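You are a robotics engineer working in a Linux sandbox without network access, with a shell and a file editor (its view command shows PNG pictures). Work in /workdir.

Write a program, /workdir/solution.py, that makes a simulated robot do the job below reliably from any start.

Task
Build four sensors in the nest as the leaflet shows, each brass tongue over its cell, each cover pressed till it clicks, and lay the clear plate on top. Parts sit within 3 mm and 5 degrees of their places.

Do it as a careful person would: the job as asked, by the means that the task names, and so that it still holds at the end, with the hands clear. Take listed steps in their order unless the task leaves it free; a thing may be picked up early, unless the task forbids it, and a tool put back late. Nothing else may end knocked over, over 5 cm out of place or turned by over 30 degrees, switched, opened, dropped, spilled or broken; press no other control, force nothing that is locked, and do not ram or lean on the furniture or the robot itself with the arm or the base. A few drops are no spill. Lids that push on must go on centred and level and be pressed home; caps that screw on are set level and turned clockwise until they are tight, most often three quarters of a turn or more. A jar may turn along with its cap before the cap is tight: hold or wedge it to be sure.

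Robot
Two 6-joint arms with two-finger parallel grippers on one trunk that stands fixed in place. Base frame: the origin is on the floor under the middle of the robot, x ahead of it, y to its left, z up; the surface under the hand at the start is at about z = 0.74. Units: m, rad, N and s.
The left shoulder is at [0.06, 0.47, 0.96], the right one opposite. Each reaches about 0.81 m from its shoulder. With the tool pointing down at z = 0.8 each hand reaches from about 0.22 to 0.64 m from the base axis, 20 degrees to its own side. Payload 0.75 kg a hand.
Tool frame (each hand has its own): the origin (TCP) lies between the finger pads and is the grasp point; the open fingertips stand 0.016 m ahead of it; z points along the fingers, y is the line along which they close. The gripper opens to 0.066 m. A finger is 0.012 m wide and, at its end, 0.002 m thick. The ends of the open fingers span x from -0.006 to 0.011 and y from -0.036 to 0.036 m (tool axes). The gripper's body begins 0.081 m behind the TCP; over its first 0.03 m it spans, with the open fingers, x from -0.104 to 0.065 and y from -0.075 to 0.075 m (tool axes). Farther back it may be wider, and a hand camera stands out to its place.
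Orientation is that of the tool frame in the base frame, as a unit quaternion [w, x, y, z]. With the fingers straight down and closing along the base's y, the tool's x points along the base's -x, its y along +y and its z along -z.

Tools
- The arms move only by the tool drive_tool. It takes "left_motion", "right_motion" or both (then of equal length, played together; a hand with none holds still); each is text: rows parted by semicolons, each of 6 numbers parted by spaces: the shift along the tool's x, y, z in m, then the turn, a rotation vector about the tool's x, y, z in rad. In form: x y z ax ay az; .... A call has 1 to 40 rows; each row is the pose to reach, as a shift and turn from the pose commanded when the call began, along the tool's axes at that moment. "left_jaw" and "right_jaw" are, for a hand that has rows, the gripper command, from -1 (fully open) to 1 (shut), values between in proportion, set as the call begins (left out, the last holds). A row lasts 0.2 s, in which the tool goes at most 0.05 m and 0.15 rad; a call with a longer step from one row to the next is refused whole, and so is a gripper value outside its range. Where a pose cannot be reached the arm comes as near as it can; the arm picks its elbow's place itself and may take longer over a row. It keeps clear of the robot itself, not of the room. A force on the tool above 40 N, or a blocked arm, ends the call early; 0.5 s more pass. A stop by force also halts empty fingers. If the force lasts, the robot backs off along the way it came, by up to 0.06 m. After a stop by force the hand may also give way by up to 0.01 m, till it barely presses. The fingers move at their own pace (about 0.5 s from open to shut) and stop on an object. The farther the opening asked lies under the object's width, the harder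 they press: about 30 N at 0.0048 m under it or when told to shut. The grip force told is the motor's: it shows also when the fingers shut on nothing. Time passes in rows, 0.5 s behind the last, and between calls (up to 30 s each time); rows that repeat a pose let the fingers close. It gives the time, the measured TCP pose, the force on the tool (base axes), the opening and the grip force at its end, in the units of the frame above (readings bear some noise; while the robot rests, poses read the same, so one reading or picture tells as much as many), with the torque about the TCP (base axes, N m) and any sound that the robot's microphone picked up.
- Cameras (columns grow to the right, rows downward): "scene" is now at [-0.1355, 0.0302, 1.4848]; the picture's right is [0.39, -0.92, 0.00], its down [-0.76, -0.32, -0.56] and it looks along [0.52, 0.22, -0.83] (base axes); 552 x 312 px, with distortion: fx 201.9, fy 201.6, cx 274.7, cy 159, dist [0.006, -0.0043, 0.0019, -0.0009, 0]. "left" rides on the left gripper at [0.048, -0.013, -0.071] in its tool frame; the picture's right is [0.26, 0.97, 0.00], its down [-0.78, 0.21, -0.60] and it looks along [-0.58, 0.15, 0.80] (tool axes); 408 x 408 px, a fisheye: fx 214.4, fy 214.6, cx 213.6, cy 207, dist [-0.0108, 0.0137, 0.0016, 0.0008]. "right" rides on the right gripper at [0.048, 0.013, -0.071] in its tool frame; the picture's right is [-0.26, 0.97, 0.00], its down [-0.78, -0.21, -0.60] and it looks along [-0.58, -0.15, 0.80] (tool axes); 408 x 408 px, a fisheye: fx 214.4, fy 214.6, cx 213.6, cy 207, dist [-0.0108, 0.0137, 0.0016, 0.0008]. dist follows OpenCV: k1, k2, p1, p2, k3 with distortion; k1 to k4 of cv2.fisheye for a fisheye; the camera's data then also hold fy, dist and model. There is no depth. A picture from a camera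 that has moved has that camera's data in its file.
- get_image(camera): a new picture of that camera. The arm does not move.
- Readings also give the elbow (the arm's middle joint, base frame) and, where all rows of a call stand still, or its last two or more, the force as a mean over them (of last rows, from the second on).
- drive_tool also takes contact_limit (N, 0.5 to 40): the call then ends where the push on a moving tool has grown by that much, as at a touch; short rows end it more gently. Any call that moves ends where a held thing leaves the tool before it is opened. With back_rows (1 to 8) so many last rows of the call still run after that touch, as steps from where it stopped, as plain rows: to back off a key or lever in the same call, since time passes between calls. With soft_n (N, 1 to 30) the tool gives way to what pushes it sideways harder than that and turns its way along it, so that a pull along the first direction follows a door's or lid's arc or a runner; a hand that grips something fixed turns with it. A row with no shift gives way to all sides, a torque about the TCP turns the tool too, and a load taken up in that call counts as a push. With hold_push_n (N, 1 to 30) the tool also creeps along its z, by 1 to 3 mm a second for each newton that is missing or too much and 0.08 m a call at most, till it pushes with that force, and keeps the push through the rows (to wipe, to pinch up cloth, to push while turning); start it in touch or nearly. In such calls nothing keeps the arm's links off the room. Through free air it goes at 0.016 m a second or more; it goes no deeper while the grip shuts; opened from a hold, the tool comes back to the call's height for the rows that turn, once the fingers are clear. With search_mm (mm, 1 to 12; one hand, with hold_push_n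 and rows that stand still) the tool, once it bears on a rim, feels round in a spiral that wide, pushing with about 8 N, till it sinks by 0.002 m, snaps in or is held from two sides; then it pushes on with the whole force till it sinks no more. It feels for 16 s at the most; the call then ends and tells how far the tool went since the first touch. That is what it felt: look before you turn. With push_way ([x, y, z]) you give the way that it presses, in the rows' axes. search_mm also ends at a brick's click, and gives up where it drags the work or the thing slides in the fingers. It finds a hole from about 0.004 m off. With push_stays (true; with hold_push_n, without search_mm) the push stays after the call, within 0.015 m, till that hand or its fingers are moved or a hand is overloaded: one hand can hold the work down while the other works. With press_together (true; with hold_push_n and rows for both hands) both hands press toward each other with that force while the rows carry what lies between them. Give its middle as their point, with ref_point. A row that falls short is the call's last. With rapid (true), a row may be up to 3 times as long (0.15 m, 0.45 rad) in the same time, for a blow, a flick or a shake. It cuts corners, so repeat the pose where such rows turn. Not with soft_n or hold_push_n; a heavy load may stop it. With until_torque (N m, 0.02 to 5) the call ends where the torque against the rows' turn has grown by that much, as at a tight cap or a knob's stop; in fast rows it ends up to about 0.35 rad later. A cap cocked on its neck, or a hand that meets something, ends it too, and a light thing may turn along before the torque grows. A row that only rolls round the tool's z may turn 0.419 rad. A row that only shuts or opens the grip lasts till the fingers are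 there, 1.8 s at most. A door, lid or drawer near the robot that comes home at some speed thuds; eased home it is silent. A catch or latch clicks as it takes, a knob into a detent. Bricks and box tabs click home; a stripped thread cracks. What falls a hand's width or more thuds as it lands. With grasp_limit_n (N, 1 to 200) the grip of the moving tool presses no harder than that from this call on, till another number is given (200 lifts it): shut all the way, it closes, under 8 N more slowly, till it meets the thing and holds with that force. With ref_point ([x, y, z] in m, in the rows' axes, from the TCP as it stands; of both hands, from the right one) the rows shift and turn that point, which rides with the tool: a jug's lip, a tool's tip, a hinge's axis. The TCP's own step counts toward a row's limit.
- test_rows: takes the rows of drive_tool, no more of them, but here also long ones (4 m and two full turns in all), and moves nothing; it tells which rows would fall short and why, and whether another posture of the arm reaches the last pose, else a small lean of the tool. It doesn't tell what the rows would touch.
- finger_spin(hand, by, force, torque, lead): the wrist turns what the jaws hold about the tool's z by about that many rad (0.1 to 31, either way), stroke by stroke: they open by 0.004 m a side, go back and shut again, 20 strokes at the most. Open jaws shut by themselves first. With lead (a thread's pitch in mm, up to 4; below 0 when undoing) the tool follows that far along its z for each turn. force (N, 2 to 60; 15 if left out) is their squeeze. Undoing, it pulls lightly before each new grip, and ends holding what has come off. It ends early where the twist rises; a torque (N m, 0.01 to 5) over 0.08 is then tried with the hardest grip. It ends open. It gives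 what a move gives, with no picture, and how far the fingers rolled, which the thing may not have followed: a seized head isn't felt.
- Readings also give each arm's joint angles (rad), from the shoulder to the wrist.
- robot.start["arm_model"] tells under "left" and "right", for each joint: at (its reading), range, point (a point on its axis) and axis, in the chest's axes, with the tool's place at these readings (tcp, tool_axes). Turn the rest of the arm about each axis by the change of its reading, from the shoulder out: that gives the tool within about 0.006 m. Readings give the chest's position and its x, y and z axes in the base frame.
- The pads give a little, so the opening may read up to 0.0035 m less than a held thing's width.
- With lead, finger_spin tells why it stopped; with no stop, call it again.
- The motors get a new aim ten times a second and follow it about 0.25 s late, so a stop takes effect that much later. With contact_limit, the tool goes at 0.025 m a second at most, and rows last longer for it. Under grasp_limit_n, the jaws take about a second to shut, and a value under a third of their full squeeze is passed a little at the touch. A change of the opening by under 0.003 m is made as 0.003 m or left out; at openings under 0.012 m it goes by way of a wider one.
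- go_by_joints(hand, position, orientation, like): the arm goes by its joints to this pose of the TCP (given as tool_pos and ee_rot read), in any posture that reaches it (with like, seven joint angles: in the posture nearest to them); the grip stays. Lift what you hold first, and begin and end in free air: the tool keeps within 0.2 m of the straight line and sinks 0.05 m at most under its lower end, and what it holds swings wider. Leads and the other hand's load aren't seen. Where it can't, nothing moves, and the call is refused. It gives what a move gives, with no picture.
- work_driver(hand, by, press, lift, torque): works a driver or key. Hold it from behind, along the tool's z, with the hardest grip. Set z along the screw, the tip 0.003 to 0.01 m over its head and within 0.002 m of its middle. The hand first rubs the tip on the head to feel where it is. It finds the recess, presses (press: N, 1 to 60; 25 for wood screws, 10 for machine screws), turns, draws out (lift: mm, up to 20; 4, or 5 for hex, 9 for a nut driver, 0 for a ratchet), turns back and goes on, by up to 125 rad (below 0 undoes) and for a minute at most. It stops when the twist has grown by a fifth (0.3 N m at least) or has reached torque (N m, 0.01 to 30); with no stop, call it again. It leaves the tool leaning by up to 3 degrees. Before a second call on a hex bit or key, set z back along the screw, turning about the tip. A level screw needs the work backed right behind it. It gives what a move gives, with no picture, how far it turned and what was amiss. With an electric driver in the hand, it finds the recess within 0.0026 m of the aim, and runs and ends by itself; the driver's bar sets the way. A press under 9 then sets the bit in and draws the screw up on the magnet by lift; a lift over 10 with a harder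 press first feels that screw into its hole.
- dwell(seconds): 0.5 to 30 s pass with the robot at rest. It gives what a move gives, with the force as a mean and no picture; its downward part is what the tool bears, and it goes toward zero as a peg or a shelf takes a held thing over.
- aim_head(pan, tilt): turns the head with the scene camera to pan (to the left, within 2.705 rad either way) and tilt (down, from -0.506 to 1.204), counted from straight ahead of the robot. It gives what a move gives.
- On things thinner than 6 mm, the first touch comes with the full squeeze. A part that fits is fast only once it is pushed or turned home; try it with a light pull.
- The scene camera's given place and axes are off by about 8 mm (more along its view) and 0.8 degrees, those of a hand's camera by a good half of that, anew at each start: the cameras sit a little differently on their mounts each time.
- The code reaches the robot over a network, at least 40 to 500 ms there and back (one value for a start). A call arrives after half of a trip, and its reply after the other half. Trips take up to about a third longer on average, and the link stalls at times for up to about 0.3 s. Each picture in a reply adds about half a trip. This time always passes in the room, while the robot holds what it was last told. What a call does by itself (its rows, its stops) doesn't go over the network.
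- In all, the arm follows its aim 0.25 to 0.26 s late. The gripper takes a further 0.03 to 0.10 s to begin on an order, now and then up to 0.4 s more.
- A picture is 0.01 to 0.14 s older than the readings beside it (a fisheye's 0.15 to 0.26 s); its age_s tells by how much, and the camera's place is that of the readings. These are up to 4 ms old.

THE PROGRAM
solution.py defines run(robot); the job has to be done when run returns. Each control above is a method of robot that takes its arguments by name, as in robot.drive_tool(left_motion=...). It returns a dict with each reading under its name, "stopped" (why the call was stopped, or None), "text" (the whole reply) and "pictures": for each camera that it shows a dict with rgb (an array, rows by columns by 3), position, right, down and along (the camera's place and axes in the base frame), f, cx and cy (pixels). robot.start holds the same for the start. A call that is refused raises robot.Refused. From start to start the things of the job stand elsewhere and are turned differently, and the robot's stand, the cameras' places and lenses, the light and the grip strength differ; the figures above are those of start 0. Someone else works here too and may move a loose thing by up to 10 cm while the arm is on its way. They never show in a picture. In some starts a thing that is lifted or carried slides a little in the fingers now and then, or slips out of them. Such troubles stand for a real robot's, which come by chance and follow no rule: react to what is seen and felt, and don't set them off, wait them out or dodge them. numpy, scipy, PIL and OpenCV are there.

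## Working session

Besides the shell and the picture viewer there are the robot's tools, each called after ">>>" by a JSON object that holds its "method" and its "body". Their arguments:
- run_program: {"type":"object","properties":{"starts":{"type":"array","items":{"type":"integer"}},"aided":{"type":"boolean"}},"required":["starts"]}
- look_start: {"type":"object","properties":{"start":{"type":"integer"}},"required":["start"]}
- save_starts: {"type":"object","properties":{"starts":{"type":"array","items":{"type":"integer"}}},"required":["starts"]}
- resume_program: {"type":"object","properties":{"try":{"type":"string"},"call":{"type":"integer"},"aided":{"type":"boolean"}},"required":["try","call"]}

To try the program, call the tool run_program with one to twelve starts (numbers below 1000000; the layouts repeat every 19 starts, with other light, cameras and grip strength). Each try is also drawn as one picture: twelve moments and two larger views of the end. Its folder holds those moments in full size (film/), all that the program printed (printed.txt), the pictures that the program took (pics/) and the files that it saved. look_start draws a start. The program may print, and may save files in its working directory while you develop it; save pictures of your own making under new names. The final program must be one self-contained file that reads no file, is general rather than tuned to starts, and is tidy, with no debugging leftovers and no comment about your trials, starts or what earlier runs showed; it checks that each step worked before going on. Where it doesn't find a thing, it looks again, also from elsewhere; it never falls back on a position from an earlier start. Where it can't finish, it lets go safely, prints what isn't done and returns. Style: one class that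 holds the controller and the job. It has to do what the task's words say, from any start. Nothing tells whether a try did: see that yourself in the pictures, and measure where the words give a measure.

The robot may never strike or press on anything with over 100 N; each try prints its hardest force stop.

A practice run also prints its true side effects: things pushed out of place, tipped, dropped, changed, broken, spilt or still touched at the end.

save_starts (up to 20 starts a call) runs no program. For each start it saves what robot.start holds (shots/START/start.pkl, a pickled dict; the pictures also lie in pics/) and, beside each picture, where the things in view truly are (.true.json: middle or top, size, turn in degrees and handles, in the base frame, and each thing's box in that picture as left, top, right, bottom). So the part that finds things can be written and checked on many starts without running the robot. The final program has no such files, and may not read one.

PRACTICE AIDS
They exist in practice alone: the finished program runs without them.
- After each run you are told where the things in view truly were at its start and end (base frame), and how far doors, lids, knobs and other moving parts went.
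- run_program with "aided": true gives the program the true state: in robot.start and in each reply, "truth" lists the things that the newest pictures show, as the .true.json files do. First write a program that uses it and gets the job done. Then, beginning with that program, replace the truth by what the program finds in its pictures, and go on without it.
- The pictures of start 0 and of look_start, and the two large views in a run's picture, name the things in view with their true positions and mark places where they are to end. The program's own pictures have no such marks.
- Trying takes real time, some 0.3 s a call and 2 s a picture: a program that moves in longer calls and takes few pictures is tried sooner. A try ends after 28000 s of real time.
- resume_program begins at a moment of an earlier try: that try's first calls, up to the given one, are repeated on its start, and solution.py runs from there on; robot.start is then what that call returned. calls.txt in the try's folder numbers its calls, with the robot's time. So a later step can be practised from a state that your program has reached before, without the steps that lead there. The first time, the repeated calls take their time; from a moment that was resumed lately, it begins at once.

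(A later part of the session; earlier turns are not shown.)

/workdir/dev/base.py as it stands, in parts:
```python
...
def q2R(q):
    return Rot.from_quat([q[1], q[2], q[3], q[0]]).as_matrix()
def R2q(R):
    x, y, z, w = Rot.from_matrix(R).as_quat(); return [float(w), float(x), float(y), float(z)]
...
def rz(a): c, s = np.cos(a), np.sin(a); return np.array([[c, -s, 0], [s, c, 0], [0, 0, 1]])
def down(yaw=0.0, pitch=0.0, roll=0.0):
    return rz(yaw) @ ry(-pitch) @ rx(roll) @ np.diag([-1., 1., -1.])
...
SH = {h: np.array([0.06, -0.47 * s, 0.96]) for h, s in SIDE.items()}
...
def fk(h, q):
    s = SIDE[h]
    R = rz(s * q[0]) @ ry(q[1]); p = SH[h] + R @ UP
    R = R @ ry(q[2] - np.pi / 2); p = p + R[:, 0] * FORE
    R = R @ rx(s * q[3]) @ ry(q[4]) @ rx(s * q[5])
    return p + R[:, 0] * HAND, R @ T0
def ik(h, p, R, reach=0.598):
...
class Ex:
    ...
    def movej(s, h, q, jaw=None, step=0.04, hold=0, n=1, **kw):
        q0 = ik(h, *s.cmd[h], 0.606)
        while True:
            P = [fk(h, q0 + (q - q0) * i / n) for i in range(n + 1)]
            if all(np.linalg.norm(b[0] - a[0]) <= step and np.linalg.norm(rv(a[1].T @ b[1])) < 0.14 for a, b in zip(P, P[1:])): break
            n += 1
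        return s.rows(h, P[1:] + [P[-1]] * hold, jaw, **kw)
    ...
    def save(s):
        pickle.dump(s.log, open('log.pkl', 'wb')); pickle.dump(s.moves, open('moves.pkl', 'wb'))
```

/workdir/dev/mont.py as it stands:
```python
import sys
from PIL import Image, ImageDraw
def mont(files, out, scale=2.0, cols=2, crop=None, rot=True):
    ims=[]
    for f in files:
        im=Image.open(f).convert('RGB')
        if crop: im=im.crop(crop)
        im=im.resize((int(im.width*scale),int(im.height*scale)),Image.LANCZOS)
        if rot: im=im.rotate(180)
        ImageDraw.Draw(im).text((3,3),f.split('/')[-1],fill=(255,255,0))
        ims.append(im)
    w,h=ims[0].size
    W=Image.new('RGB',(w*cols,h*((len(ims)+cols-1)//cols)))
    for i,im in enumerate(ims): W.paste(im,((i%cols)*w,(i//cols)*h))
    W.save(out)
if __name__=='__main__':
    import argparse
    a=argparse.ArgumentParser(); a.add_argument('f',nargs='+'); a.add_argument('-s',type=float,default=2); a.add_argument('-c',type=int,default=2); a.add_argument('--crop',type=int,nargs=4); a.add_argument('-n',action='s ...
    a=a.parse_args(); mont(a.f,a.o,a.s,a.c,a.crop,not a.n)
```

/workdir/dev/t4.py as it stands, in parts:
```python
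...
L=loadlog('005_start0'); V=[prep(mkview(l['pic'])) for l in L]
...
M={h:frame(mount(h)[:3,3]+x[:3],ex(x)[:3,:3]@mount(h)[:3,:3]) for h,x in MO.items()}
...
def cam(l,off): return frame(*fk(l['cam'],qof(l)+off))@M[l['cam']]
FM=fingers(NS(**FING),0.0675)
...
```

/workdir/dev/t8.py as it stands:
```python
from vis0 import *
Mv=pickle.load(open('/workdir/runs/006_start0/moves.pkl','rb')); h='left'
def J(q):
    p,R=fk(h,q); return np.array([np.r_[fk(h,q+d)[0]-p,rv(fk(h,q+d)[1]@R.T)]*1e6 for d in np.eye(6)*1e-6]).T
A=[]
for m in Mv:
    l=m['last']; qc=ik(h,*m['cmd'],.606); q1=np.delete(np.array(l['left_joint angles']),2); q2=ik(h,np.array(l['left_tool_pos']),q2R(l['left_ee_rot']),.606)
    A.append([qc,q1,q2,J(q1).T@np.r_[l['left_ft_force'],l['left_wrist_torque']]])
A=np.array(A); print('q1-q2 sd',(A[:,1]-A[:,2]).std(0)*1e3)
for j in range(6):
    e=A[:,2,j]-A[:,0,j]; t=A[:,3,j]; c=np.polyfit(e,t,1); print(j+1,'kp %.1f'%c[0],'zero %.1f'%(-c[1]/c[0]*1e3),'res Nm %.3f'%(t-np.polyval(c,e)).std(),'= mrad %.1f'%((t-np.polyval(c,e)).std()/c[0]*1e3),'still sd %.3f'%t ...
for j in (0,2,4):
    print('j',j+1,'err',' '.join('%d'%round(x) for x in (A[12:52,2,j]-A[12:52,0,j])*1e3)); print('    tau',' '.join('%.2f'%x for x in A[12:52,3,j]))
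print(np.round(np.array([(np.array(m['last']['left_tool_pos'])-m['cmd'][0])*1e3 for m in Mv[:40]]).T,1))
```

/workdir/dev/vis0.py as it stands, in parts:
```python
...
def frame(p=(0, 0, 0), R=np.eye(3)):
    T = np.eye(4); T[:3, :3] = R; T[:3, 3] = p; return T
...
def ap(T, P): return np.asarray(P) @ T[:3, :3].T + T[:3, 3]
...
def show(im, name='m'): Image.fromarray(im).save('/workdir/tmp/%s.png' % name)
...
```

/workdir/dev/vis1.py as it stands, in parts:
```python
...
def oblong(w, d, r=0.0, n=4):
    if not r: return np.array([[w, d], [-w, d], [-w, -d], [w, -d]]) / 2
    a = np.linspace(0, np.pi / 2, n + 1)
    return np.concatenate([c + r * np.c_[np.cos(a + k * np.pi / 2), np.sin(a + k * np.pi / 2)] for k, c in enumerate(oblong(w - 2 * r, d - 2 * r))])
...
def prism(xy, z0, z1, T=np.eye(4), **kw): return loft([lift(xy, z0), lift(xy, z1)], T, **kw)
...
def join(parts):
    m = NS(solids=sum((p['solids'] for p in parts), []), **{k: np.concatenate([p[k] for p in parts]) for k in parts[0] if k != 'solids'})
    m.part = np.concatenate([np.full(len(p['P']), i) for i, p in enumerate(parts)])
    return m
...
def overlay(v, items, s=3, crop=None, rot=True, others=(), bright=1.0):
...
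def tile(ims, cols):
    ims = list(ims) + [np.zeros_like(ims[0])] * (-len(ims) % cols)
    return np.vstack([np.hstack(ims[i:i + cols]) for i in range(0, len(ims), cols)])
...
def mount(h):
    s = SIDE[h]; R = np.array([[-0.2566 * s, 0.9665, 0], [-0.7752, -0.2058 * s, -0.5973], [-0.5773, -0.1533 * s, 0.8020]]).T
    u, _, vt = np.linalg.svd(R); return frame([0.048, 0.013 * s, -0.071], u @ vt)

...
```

View /workdir/tmp/m.png

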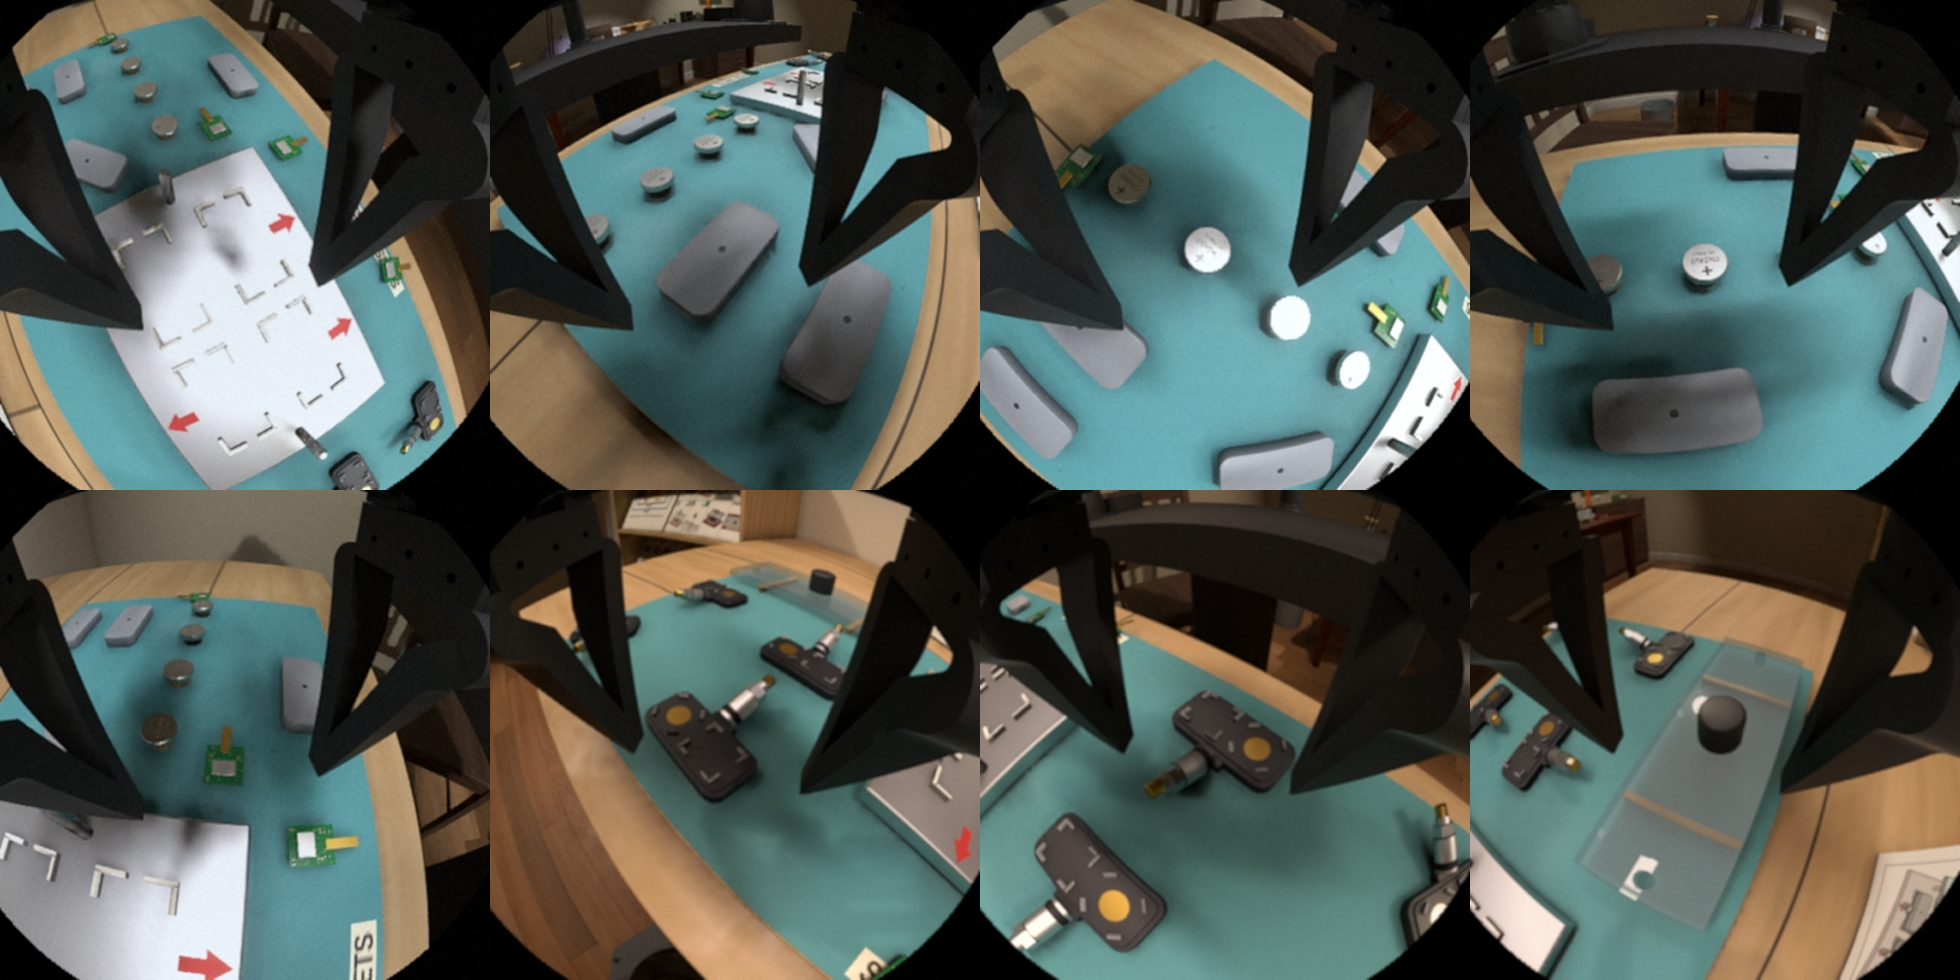

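```bash
cd /workdir; python3 - <<'E'
import sys; sys.path.insert(0,'dev')
from t4 import *
OFF=pickle.load(open('/workdir/tmp/off0.pkl','rb'))
ims=[]
box=join([prism(oblong(.169,.15)+[-.0195,0],-.111,-.081,hides=False,crease=1,ds=.004),prism(oblong(.042,.042),-.023,0.0,mount('left'),hides=False,crease=1,ds=.004)])
for i in range(72,78):
    l=L[i]; o='left' if l['cam']=='right' else 'right'
    q=np.delete(np.array(l['last'][o+'_joint angles']),2)
    T=inv(cam(l,OFF[l['cam']]))@frame(*fk(o,q+OFF[o]))
    box=join([prism(oblong(.169,.15)+[-.0195,0],-.111,-.081,hides=False,crease=1,ds=.004),prism(oblong(.042,.042),-.023,0.0,M[o],hides=False,crease=1,ds=.004)])
    ims.append(overlay(V[i],[(box,T),(FM,T)],1.5,bright=2.2)); print(i,l['cam'])
show(tile(ims,3))
E
```

```text
72 right
73 right
74 right
75 right
76 right
77 right
```

View /workdir/tmp/m.png

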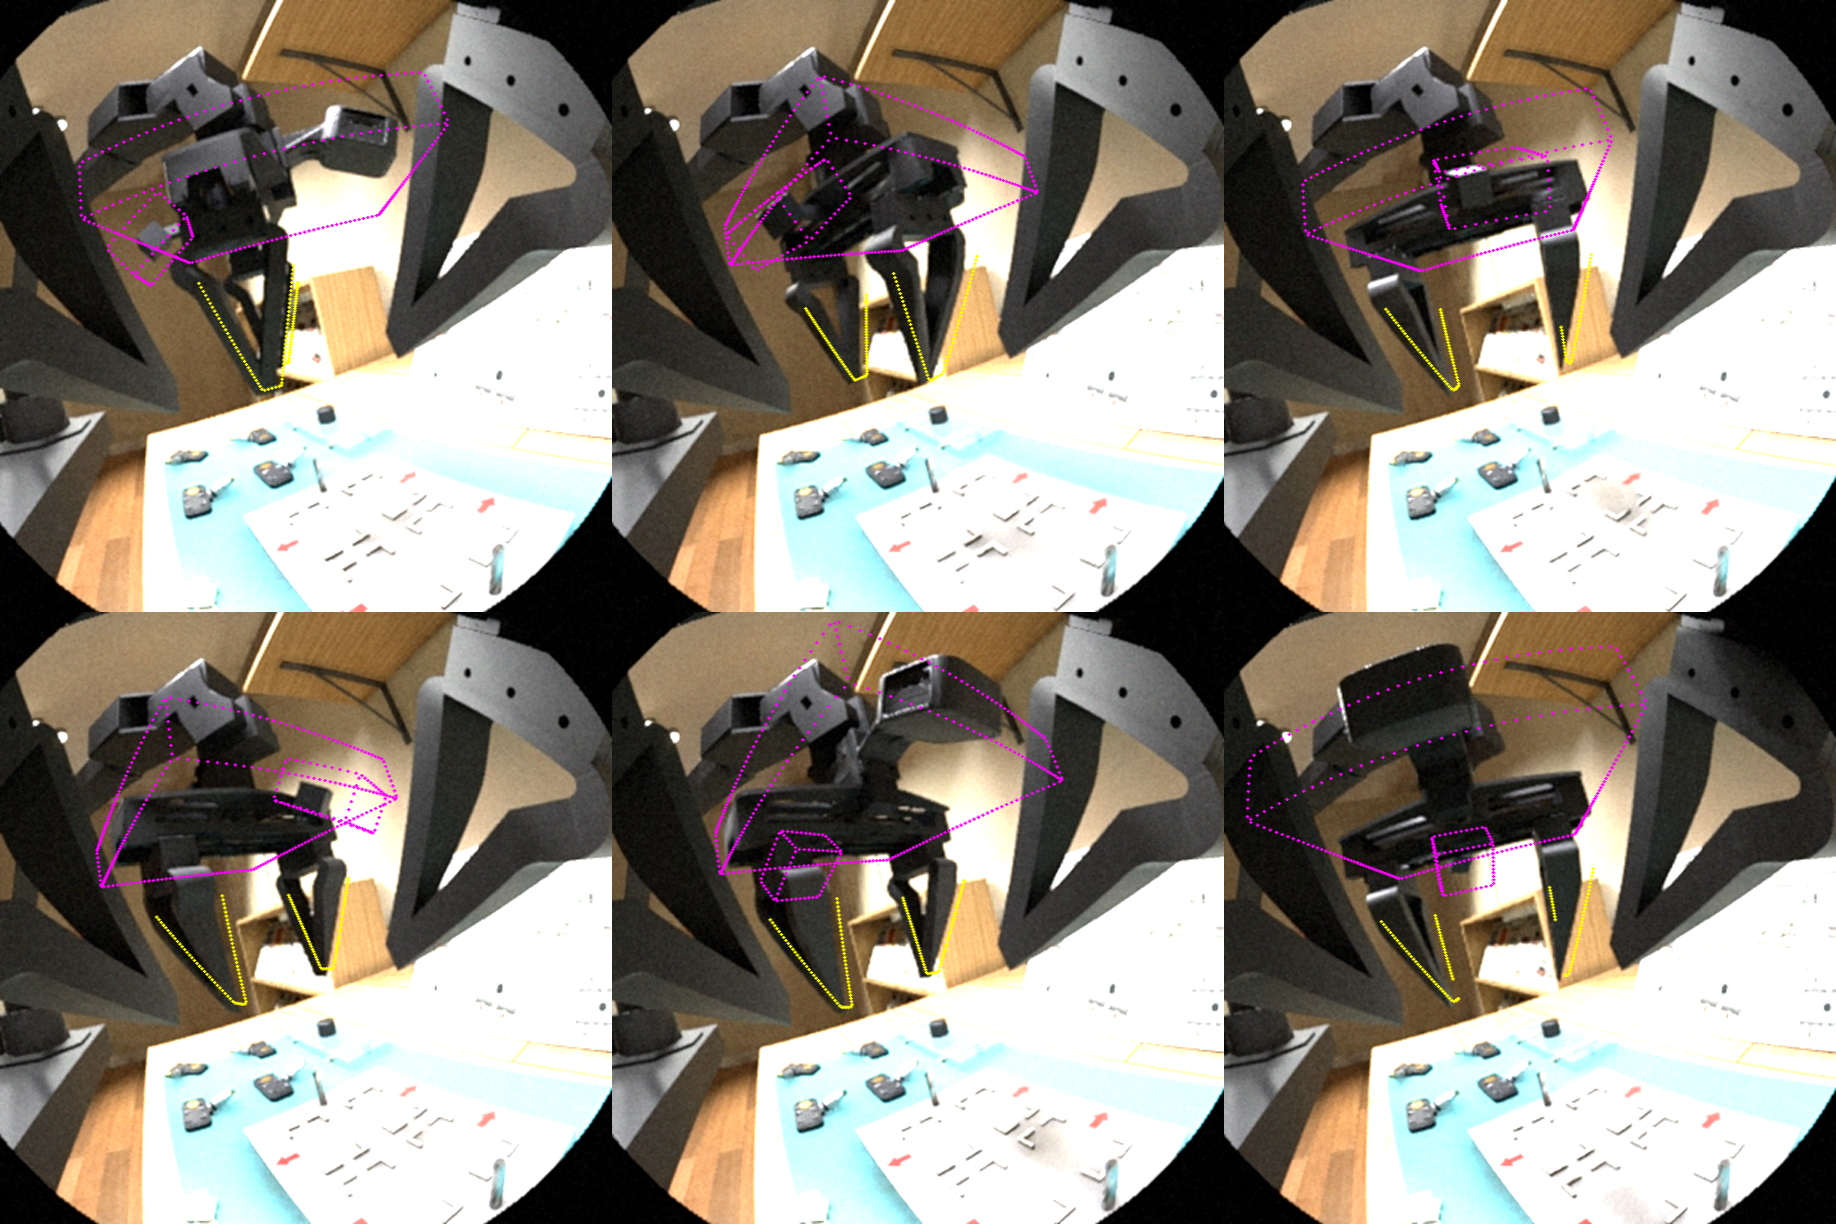

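```bash
cd /workdir; cat > dev/reach.py <<'E'
from vis0 import *
import json,glob
def truth(s):
    T={}
    for f in sorted(glob.glob(f'/workdir/shots/{s}/pics/*.true.json')):
        d=json.load(open(f))
        for t in (d if isinstance(d,list) else d.get('things',d)):
            T[json.dumps([t.get('name'),t.get('middle',t.get('top'))])]=t
    return list(T.values())
if __name__=='__main__':
    f=sorted(glob.glob('/workdir/shots/0/pics/*.true.json'))[0]; print(open(f).read()[:900])
E
python3 dev/reach.py; ls shots/0 shots/0/pics
```

```text
{"time_s": 0.0, "things": [{"name": "sensor nest", "centre": [0.457, 0.038, 0.779], "size": [0.24, 0.17, 0.056], "yaw": -88.0, "tilt": 0, "foot_top_z": [0.751, 0.807], "box": [49, 48, 262, 200]}, {"name": "sensor shell", "centre": [0.347, 0.238, 0.763], "size": [0.072, 0.075, 0.024], "yaw": -92.0, "tilt": 0, "foot_top_z": [0.751, 0.775], "box": [293, 57, 358, 130]}, {"name": "button cell", "centre": [0.437, -0.138, 0.761], "size": [0.024, 0.024, 0.005], "yaw": -88.0, "tilt": 0, "foot_top_z": [0.759, 0.764], "box": [33, 99, 52, 121]}, {"name": "radio module", "centre": [0.394, -0.13, 0.755], "size": [0.041, 0.023, 0.008], "yaw": 93.0, "tilt": 0, "foot_top_z": [0.751, 0.759], "box": [32, 65, 65, 96]}, {"name": "sensor shell", "centre": [0.322, 0.389, 0.763], "size": [0.072, 0.075, 0.024], "yaw": 139.0, "tilt": 0, "foot_top_z": [0.751, 0.775], "box": [369, 93, 415, 153]}, {"name": "button c
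shots/0:
pics
start.pkl

shots/0/pics:
000_left.json
000_left.png
000_left.true.json
000_right.json
000_right.png
000_right.true.json
000_scene.json
000_scene.png
000_scene.true.json
```

```bash
cd /workdir; cat > dev/reach.py <<'E'
from vis0 import *
import json,glob
def truth(s):
    T={}
    for f in sorted(glob.glob(f'/workdir/shots/{s}/pics/*.true.json')):
        for t in json.load(open(f))['things']: T[json.dumps([t['name'],t['centre']])]=t
    return list(T.values())
def tilts(h,p,yaw,lim=0.594):
    out=[]
    for a in range(-45,46,5):
        u=np.array([np.cos(yaw)*np.sin(np.radians(a)),np.sin(yaw)*np.sin(np.radians(a)),-np.cos(np.radians(a))])
        if all(np.linalg.norm(p+[0,0,dz]-u*0.212-SH[h])<lim for dz in (0,0.03)): out.append(a)
    return out
def fmt(t): return '--' if not t else '%d'%min(t,key=abs)
if __name__=='__main__':
  for s in range(19):
    T=truth(s); n=[t for t in T if 'nest' in t['name']][0]; Tn=frame(n['centre'][:2]+[.763],rz(np.radians(n['yaw'])))
    line='%2d nest %.2f %.2f %4d |'%(s,*n['centre'][:2],n['yaw'])
    for a,b in ((-1,1),(1,1),(-1,-1),(1,-1)):
        yaw=np.radians(n['yaw'])+(0 if b>0 else np.pi); p=ap(Tn,[a*.0475,b*.0334,.01])
        line+=' %3s/%3s'%(fmt(tilts('left',p,yaw)),fmt(tilts('right',p,yaw)))
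    line+=' |'
    for k in ('shell','module','cover','plate'):
        line+=' '+k[:2]+':'
        for t in T:
            if k in t['name']:
                p=np.array(t['centre']); yaw=np.radians(t['yaw'])
                if k=='shell': p=p-rz(yaw)@[0,.0205,0]
                if k=='plate': yaw=0
                line+=' %s/%s'%(fmt(tilts('left',p,yaw)),fmt(tilts('right',p,yaw)))
    print(line)
E
python3 dev/reach.py
```

```text
 0 nest 0.46 0.04  -88 |   0/ --  20/-20   0/ 25  -5/  0 | sh: 0/-- 0/-- 0/-- 0/-- mo: -30/0 0/-- 15/0 --/0 co: --/0 --/0 pl: 0/--
 1 nest 0.47 0.00  175 | -40/-20 -10/  0  20/ --   0/ 25 | sh: 0/-- 0/-- 0/-- 0/-- mo: --/0 0/-10 --/0 --/0 co: --/0 --/0 pl: 0/--
 2 nest 0.42 -0.02  -90 |   0/-20  30/  0   0/  5 -15/  0 | sh: 0/-35 0/-- 0/-- 0/-- mo: --/0 --/0 0/0 --/0 co: --/0 --/0 pl: 0/--
 3 nest 0.47 0.04  -90 |   0/ --  25/-20   0/ 30  -5/  5 | sh: 0/-- 0/-- 0/-- 0/-- mo: --/5 0/25 --/0 --/0 co: 0/0 --/0 pl: 0/--
 4 nest 0.46 0.04  -90 |   0/ --  25/-20   0/ 30 -10/  0 | sh: 0/0 0/-- 0/-- 0/-- mo: --/-- --/15 --/0 --/0 co: --/0 --/0 pl: 0/--
 5 nest 0.46 0.00  -88 |   5/-35  30/-10   0/ 15 -15/  0 | sh: 0/-45 0/-- 0/-- 0/-- mo: --/0 --/-5 --/0 -45/0 co: 0/0 --/0 pl: 0/--
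 6 nest 0.52 0.04  -90 |  15/ --  45/-40   0/ 45 -20/ 15 | sh: 0/-- 0/-- 0/-- 0/-- mo: --/0 0/-- --/0 --/0 co: --/-- --/0 pl: 0/--
 7 nest 0.45 0.03   14 |   0/ 10   0/ 40  -5/  0 -30/-20 | sh: 0/-- 0/-- 0/-- 0/-- mo: 25/0 --/0 --/0 --/0 co: --/0 --/0 pl: 0/--
 8 nest 0.52 -0.01  -90 |  30/ --  --/-25  -5/ 30 -35/  0 | sh: 0/-- 0/-- 0/-- 0/-- mo: --/-- --/0 --/0 --/0 co: --/0 --/0 pl: 5/--
 9 nest 0.40 -0.09  177 |  --/  0  --/  0  35/  0   5/  0 | sh: 0/20 0/-- 0/-- 0/-- mo: --/0 --/-5 --/0 --/0 co: --/0 --/0 pl: 0/--
10 nest 0.52 -0.11  -90 |  --/-20  --/  0 -35/  0  --/  0 | sh: 0/-20 0/-- 0/-- 0/-- mo: 0/0 5/0 --/-10 --/0 co: --/0 --/0 pl: 20/--
11 nest 0.45 0.02   -3 |   0/ 20   5/ --   0/  0 -25/-15 | sh: 0/-40 0/-- 0/-- 0/-- mo: --/0 --/0 --/0 --/0 co: --/0 --/0 pl: 0/--
12 nest 0.45 0.07   92 |   0/ 10   0/ 35  10/-25   0/ -- | sh: 0/-- 0/-- 0/-- 0/-- mo: 0/0 --/0 -20/0 --/0 co: --/0 --/0 pl: 0/--
13 nest 0.46 -0.12  -90 |  45/  0  --/  0 -25/  0  --/  0 | sh: 0/10 0/-- 0/-30 0/-- mo: --/-- --/0 -40/0 --/0 co: --/0 --/0 pl: 5/--
14 nest 0.46 -0.06  -91 |  25/-15  --/  0 -10/  0 -35/  0 | sh: 0/-- 0/0 0/-- 0/-- mo: --/0 --/0 --/0 35/0 co: --/0 --/0 pl: 0/--
15 nest 0.46 -0.04  -91 |  20/-25  --/  0   0/ 10 -30/  0 | sh: 0/-35 0/-- 0/-- 0/-25 mo: --/0 40/0 --/0 --/0 co: --/0 --/0 pl: 0/--
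16 nest 0.46 -0.06  -90 |  20/-15  --/  0  -5/  0 -30/  0 | sh: 0/-- 0/-- 0/-- 0/-- mo: --/0 --/0 --/0 --/0 co: --/0 --/0 pl: 0/--
17 nest 0.47 0.04  -90 |   0/ --  25/-20   0/ 30  -5/  5 | sh: 0/-- 0/-- 0/-15 0/-- mo: 0/-- -5/0 --/0 45/0 co: --/0 --/0 pl: 0/--
18 nest 0.44 -0.07   95 | -30/  0  -5/  0  45/  0  15/-10 | sh: 0/-25 0/-- 0/-- 0/-- mo: 20/0 --/0 --/0 --/0 co: --/-15 --/0 pl: 0/--
```

```bash
cd /workdir; cat > /tmp/a.py <<'E'
import sys; sys.path.insert(0,'dev')
from reach import *
for s in range(19):
    for t in truth(s):
        p=np.array(t['centre']); yaw=np.radians(t['yaw'])
        d={h:np.hypot(*(p-SH[h])[:2]) for h in SH}; h=min(d,key=d.get)
        if d[h]>0.585 and 'nest' not in t['name'] or t['tilt']>1:
            r=(p-SH[h])[:2]/d[h]
            print(s,t['name'],p,t['yaw'],'tilt',t['tilt'],h,'d %.3f'%d[h],'cos %.2f'%abs(r@[np.cos(yaw),np.sin(yaw)]))
E
python3 /tmp/a.py; python3 - <<'E'
import pickle,numpy as np
d=pickle.load(open('/workdir/shots/0/start.pkl','rb'))
for j in d['arm_model']['left']['joints'] if isinstance(d['arm_model']['left'],dict) and 'joints' in d['arm_model']['left'] else [d['arm_model']['left']]: print(j)
E
python3 dev/mont.py shots/{4,6,8,10,13,1}/pics/000_scene.png -n -s 3 -c 2 --crop 170 70 480 250
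```

```text
1 radio module [ 0.303 -0.207  0.758] -179.0 tilt 57 right d 0.358 cos 0.69
1 snap cover [ 0.521 -0.354  0.753] -180.0 tilt 25 right d 0.475 cos 0.97
3 radio module [ 0.542 -0.107  0.755] 7.0 tilt 0 right d 0.603 cos 0.87
3 radio module [0.298 0.097 0.755] 138.0 tilt 33 left d 0.442 cos 0.96
3 radio module [ 0.469 -0.368  0.75 ] 23.0 tilt 39 right d 0.422 cos 0.99
4 sensor shell [ 0.306 -0.06   0.768] -93.0 tilt 26 right d 0.478 cos 0.88
4 radio module [ 0.591 -0.018  0.755] -79.0 tilt 0 right d 0.697 cos 0.49
4 radio module [ 0.612 -0.169  0.755] -13.0 tilt 0 right d 0.629 cos 0.75
4 sensor shell [0.447 0.453 0.759] 69.0 tilt 14 left d 0.387 cos 0.32
5 radio module [ 0.578 -0.162  0.755] -129.0 tilt 0 right d 0.603 cos 0.94
6 sensor shell [0.376 0.434 0.766] -170.0 tilt 21 left d 0.318 cos 0.96
6 weight plate [0.625 0.31  0.776] -90.0 tilt 0 left d 0.587 cos 0.27
6 snap cover [ 0.555 -0.134  0.757] -54.0 tilt 0 right d 0.598 cos 0.03
7 radio module [ 0.291 -0.162  0.749] -88.0 tilt 38 right d 0.385 cos 0.78
7 sensor shell [0.474 0.453 0.76 ] 63.0 tilt 18 left d 0.414 cos 0.42
8 radio module [ 0.647 -0.101  0.755] -23.0 tilt 0 right d 0.693 cos 0.57
8 radio module [ 0.403 -0.419  0.749] 32.0 tilt 38 right d 0.347 cos 0.92
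8 weight plate [0.625 0.26  0.776] -90.0 tilt 0 left d 0.603 cos 0.35
8 snap cover [ 0.505 -0.419  0.754] 3.0 tilt 25 right d 0.448 cos 1.00
9 radio module [ 0.575 -0.17   0.755] -146.0 tilt 0 right d 0.596 cos 1.00
9 sensor shell [0.342 0.376 0.753] 12.0 tilt 23 left d 0.297 cos 0.86
10 sensor shell [0.515 0.096 0.763] -88.0 tilt 0 left d 0.589 cos 0.66
10 radio module [ 0.636 -0.221  0.755] -169.0 tilt 0 right d 0.628 cos 0.98
10 weight plate [0.625 0.16  0.776] -90.0 tilt 0 left d 0.644 cos 0.48
11 sensor shell [0.422 0.441 0.762] 86.0 tilt 17 left d 0.363 cos 0.01
13 radio module [ 0.59  -0.106  0.755] -35.0 tilt 0 right d 0.643 cos 0.35
13 sensor shell [0.331 0.295 0.759] 64.0 tilt 15 left d 0.323 cos 0.12
13 weight plate [0.568 0.15  0.776] -90.0 tilt 0 left d 0.600 cos 0.53
16 radio module [ 0.454 -0.465  0.75 ] 6.0 tilt 48 right d 0.394 cos 1.00
18 sensor shell [0.376 0.365 0.753] 6.0 tilt 24 left d 0.333 cos 0.91
18 snap cover [ 0.601 -0.169  0.757] -94.0 tilt 0 right d 0.619 cos 0.55
{'at': [0.80582, 0.51243, 0.0, 1.16745, 0.00087, 1.48632, 0.80023], 'range': [[-3.05433, 3.05433], [-1.81514, 1.22173], [0.0, 0.0], [0.03491, 3.10669], [-3.05433, 3.05433], [-1.8326, 2.19911], [-3.05433, 3.05433]], 'point': [[0.06, 0.47, -0.048], [0.06, 0.47, 0.0], [0.06, 0.47, 0.0], [0.1978, 0.3264, 0.2323], [0.3355, 0.183, 0.2105], [0.4043, 0.1113, 0.1996], [0.4024, 0.1131, 0.0949]], 'axis': [[0.0, 0.0, -1.0], [0.7215, 0.6925, 0.0], [0.0, 0.0, 0.0], [0.7215, 0.6925, 0.0], [-0.6884, 0.7172, 0.1088], [0.7214, 0.6925, -0.0009], [0.0177, -0.0171, 0.9997]], 'slides': [False, False, False, False, False, False, False], 'tcp': [0.4008, 0.1147, 0.0], 'tool_axes': [[-0.9998, 0.0046, 0.017], [0.0049, 0.9998, 0.017], [-0.0169, 0.0171, -0.9997]]}
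```

View /workdir/tmp/m.png

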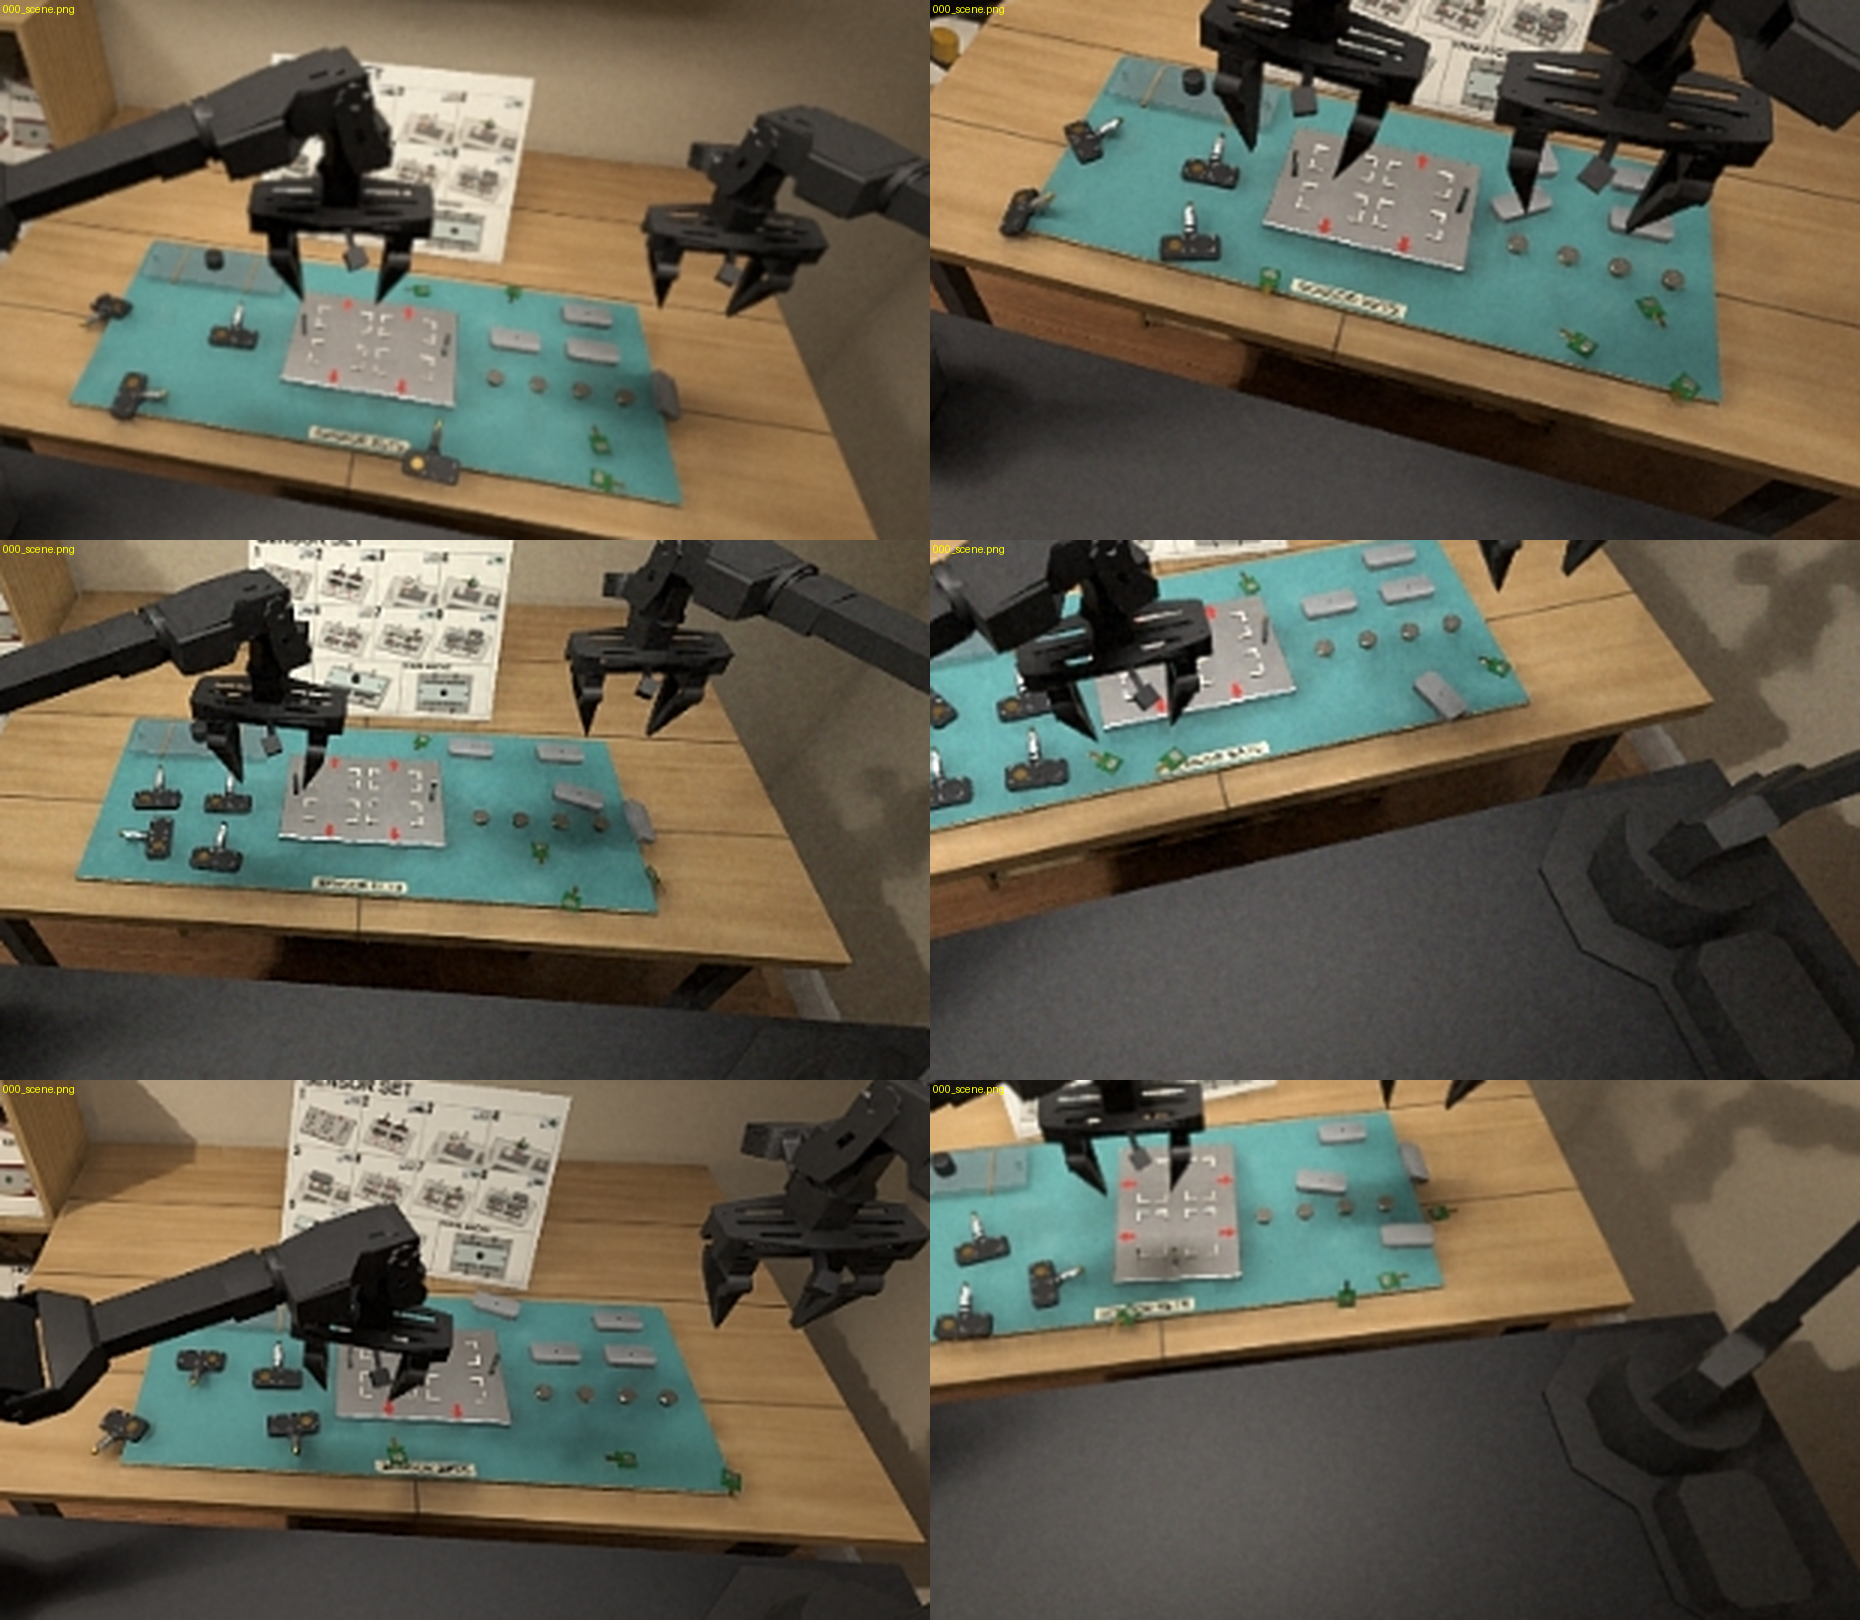

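```bash
cd /workdir
python3 dev/t8.py; python3 dev/t7.py 2>&1 | head -30
```

```text
q1-q2 sd [0.6946 0.861  1.3673 0.8956 1.4564 1.1137]
1 kp 51.4 zero -0.4 res Nm 0.268 = mrad 5.2 still sd 0.196 tau range -0.82 0.86
2 kp 57.3 zero 14.2 res Nm 0.989 = mrad 17.3 still sd 0.561 tau range -2.04 2.76
3 kp 231.8 zero 8.0 res Nm 1.551 = mrad 6.7 still sd 1.073 tau range -4.55 4.45
4 kp 22.9 zero 1.3 res Nm 0.194 = mrad 8.5 still sd 0.092 tau range -0.44 0.43
5 kp -10.5 zero 22.3 res Nm 1.426 = mrad -136.0 still sd 0.676 tau range -3.46 3.09
6 kp 16.6 zero 2.6 res Nm 0.061 = mrad 3.7 still sd 0.028 tau range -0.16 0.15
j 1 err -4 -4 -6 -6 -6 -5 -5 -6 -5 -5 -4 -4 -5 -5 -6 -5 -6 -6 -6 -7 -6 -6 -7 -7 -7 -6 -7 -6 -7 -7 -7 -4 -5 -6 -5 -6 -4 -5 -5 -4
    tau -0.43 -0.26 -0.46 -0.26 -0.27 -0.42 -0.34 -0.49 -0.27 -0.30 0.02 -0.33 -0.46 -0.75 -0.29 -0.27 -0.12 -0.56 -0.37 -0.70 -0.57 -0.33 -0.22 -0.46 -0.16 0.01 -0.47 0.21 -0.46 0.12 -0.10 -0.04 -0.44 0.32 -0.61 0.09 -0.06 -0.42 0.35 -0.07
j 3 err 6 9 8 6 10 9 7 4 7 8 10 10 9 7 6 14 13 12 9 9 9 13 9 10 8 8 10 8 7 7 10 15 13 10 9 12 17 15 14 10
    tau -1.04 0.04 -1.59 2.93 0.11 -2.11 2.09 1.84 -1.86 1.75 0.35 -0.59 1.34 0.53 -1.74 -1.91 1.63 1.35 0.10 1.03 -0.86 -1.78 0.69 -0.31 0.96 -0.84 1.02 -0.29 0.61 -1.47 -1.17 -1.55 0.62 0.37 -1.57 0.18 -1.99 0.10 0.55 -0.55
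j 5 err 0 -5 -4 8 -4 -8 7 8 -3 2 1 -2 3 4 1 -6 1 -2 -1 3 1 -6 1 -2 1 -2 0 -1 1 -1 -4 -8 -5 -2 -2 -4 -10 -6 -2 -1
    tau -0.33 0.42 -0.90 2.00 0.37 -1.02 1.63 1.48 -0.84 1.39 0.58 -0.01 1.36 1.07 -0.47 -0.86 1.52 1.30 0.56 1.08 0.04 -0.63 0.74 0.44 0.92 0.10 1.04 0.43 0.71 -0.52 -0.27 -0.47 0.67 0.59 -0.58 0.57 -0.76 0.40 0.70 0.20
[[ -2.5  -2.3  -2.3  -2.2  -2.2  -2.2  -2.1  -2.   -1.8  -1.8  -1.8  -1.8  -0.3  -0.    0.7  -1.1   0.3   0.7  -0.7  -0.3   0.8  -0.2  -0.7   0.1  -0.2   0.3   0.7
    0.1  -0.7  -0.1   0.3  -0.2   0.2   0.6   0.4   0.9   0.7   0.7   0.4   0.7]
 [  6.2   6.1   6.    5.9   5.8   5.6   5.1   5.    4.7   4.6   4.8   4.8   4.1   3.7   3.8   5.8   4.8   3.8   5.7   5.4   4.3   5.2   4.8   4.5   5.5   5.4   4.6
    4.6   5.5   5.3   4.5   5.2   4.8   4.6   5.1   4.8   5.    4.4   4.9   4.4]
 [ -9.7  -9.6  -9.6  -9.6  -9.5  -9.5  -9.6  -9.6  -9.6  -9.6  -9.8  -9.8  -9.1  -8.2  -7.6 -10.2  -9.4  -9.3  -8.8  -8.1  -7.6  -7.8  -7.   -6.4  -6.1  -6.1  -6.1
   -6.6  -6.5  -7.2  -6.1  -5.6  -4.9  -5.2  -4.9  -4.9  -5.5  -5.   -5.   -4.7]]
still cmd [0. 0.]
  j1 -4 -4 -4 -4 -4 -4 -4 -4 -4 -4 -4 -4
  j2 12 12 12 12 12 13 13 13 13 13 13 13
  j3 11 11 11 9 9 9 9 9 7 7 7 7
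  j4 -2 -2 -2 -2 -2 -2 -2 -2 -2 -2 -2 -2
  j5 8 8 8 8 8 8 8 8 7 7 7 7
  j6 6 6 6 6 6 6 6 6 6 6 6 6
ramp cmd [ 1. 60.]
  j1 -4 -2 -2 -2 -2 1 1 1 3 5 7 7 8 8 8 10 12 12 14 14 15 15 15 17 17 19 21 22 22 22 24 28 28 28 29 29 33 33 33 34 36 38 38 40 40 40 41 41 41 43 47 47 47 48 48 50 50 50 52 52
  j2 13 13 13 19 19 19 19 19 19 20 20 20 20 22 22 22 24 26 26 26 26 26 27 27 31 31 33 33 34 34 34 34 36 38 38 38 38 40 41 43 43 45 47 48 48 48 50 52 55 55 57 61 61 61 61 62 61 64 64 68
  j3 9 9 9 9 11 13 14 14 16 18 18 20 21 21 21 28 28 28 28 28 28 34 34 34 34 35 35 35 35 37 40 44 44 44 46 47 51 51 53 53 53 53 53 53 56 56 58 58 58 60 60 60 60 61 61 61 65 65 65 65
  j4 -2 3 3 3 3 3 5 5 5 7 7 7 9 9 14 14 17 17 17 19 19 19 23 23 24 24 26 26 30 30 31 31 33 35 35 37 37 38 40 40 42 42 44 45 47 47 49 49 52 52 49 51 52 52 54 54 54 58 58 59
  j5 0 0 0 12 5 2 14 14 7 14 15 14 19 19 17 12 19 19 17 24 24 19 22 22 26 24 29 28 29 29 28 26 29 31 31 35 29 35 38 38 42 42 38 43 45 45 43 45 50 49 54 57 59 54 59 59 56 61 59 64
  j6 6 4 4 4 4 4 4 6 7 9 9 11 11 11 11 13 13 13 14 14 16 16 16 18 18 20 20 21 21 21 23 25 32 34 34 34 35 35 37 37 37 39 41 41 41 41 42 42 44 46 51 51 51 53 53 53 53 53 55 55
ramp2 cmd [58. -0.]
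  j1 54 54 54 54 54 54 50 48 47 43 41 38 38 38 34 33 31 28 28 24 22 21 17 15 15 14 12 10 8 5
  j2 68 68 68 68 69 69 69 69 68 68 68 68 68 68 64 62 61 57 57 54 50 47 47 45 45 45 36 36 36 36
  j3 65 65 63 63 60 60 53 53 51 51 49 46 42 40 32 32 32 32 30 30 30 28 25 25 23 16 16 11 11 9
  j4 58 58 58 54 52 49 49 47 45 42 42 38 38 31 31 30 30 28 26 21 21 14 14 16 9 9 7 7 2 2
  j5 64 61 61 56 61 52 57 50 49 49 42 47 47 43 36 35 29 29 31 26 24 19 21 19 19 24 14 19 12 12
  j6 55 55 55 55 55 55 53 51 51 49 46 37 35 35 35 32 30 28 27 27 21 21 18 14 14 14 14 13 13 9
ramp3 cmd [ 4. 60.]
  j1 5 5 7 12 14 17 21 24 29 34 36 41 45 48 55
  j2 33 31 31 31 31 29 31 34 41 45 48 52 57 57 62
  j3 11 14 18 20 23 30 30 37 40 42 53 53 61 61 67
  j4 3 5 14 14 19 21 26 31 37 38 44 49 52 54 58
  j5 8 15 21 22 22 24 33 33 36 42 43 52 63 57 63
  j6 7 9 11 16 18 21 25 27 30 34 35 46 51 55 58
joints sd vs true [0.28 0.31 0.39]
tcp sd vs true [0.12 0.14 0.12]
```

```bash
cd /workdir; cp dev/base.py solution.py; cat >> solution.py <<'E'

def run(robot):
    e = Ex(robot); e.verbose = False; h = 'right'
    e.last = robot.go_by_joints(hand='left', position=[0.3, 0.45, 1.0], orientation=R2q(down(0)))
    p, R = np.array([0.43, -0.10, 0.90]), down(0.7, 0.2)
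    e.last = robot.go_by_joints(hand=h, position=list(p), orientation=R2q(R)); e.cmd[h] = (p, R)
    qc = ik(h, p, R); I = np.eye(6)
    for i in range(4): e.movej(h, qc, tag='still', hold=5)
    for i in range(24):
        qc = qc + 2e-5 * (-1) ** i; e.movej(h, qc, tag='tiny')
    for j in (1, 0, 5, 4, 3, 2):
        for i in range(24):
            qc = qc + I[j] * 0.002; e.movej(h, qc, tag='j%d' % (j + 1))
    for i in range(24):
        qc = qc + I[1] * 0.002 * (-1) ** (i // 4); e.movej(h, qc, tag='limit', contact_limit=30)
    for i in range(24):
        qc = qc + I[1] * 0.002 * (-1) ** (i // 4); e.movej(h, qc, tag='slow', n=12)
    for i in range(24):
        qc = qc + I[1] * 0.002 * (-1) ** (i // 4); e.movej(h, qc, tag='hold', hold=12)
    for i in range(12): e.movej(h, qc, tag='jaw', jaw=[0.2, -0.2][i % 2], hold=2)
    e.save()
E
cat > dev/t9.py <<'E'
from vis0 import *
import sys
Mv=pickle.load(open('/workdir/runs/%s/moves.pkl'%sys.argv[1],'rb')); h='right'
tags=[]
for m in Mv:
    if m['tag'] not in tags: tags.append(m['tag'])
for tag in tags:
    A=np.array([(ik(h,np.array(m['last'][h+'_tool_pos']),q2R(m['last'][h+'_ee_rot']),.606)-ik(h,*m['cmd'],.606))*1e3 for m in Mv if m['tag']==tag])
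    P=np.array([(np.array(m['last'][h+'_tool_pos'])-m['cmd'][0])*1e3 for m in Mv if m['tag']==tag])
    print(tag,'step sd',(np.diff(A,axis=0).std(0)/1.414).round(1),'pos',(np.diff(P,axis=0).std(0)/1.414).round(2),'mean',A.mean(0).round(0))
    for j in sorted({4,int(tag[1])-1 if tag[1].isdigit() else 4}): print('   j%d'%(j+1),' '.join('%d'%round(x) for x in A[:,j]))
print(Mv[30]['last']['text'])
E
```

```text
(no output)
```

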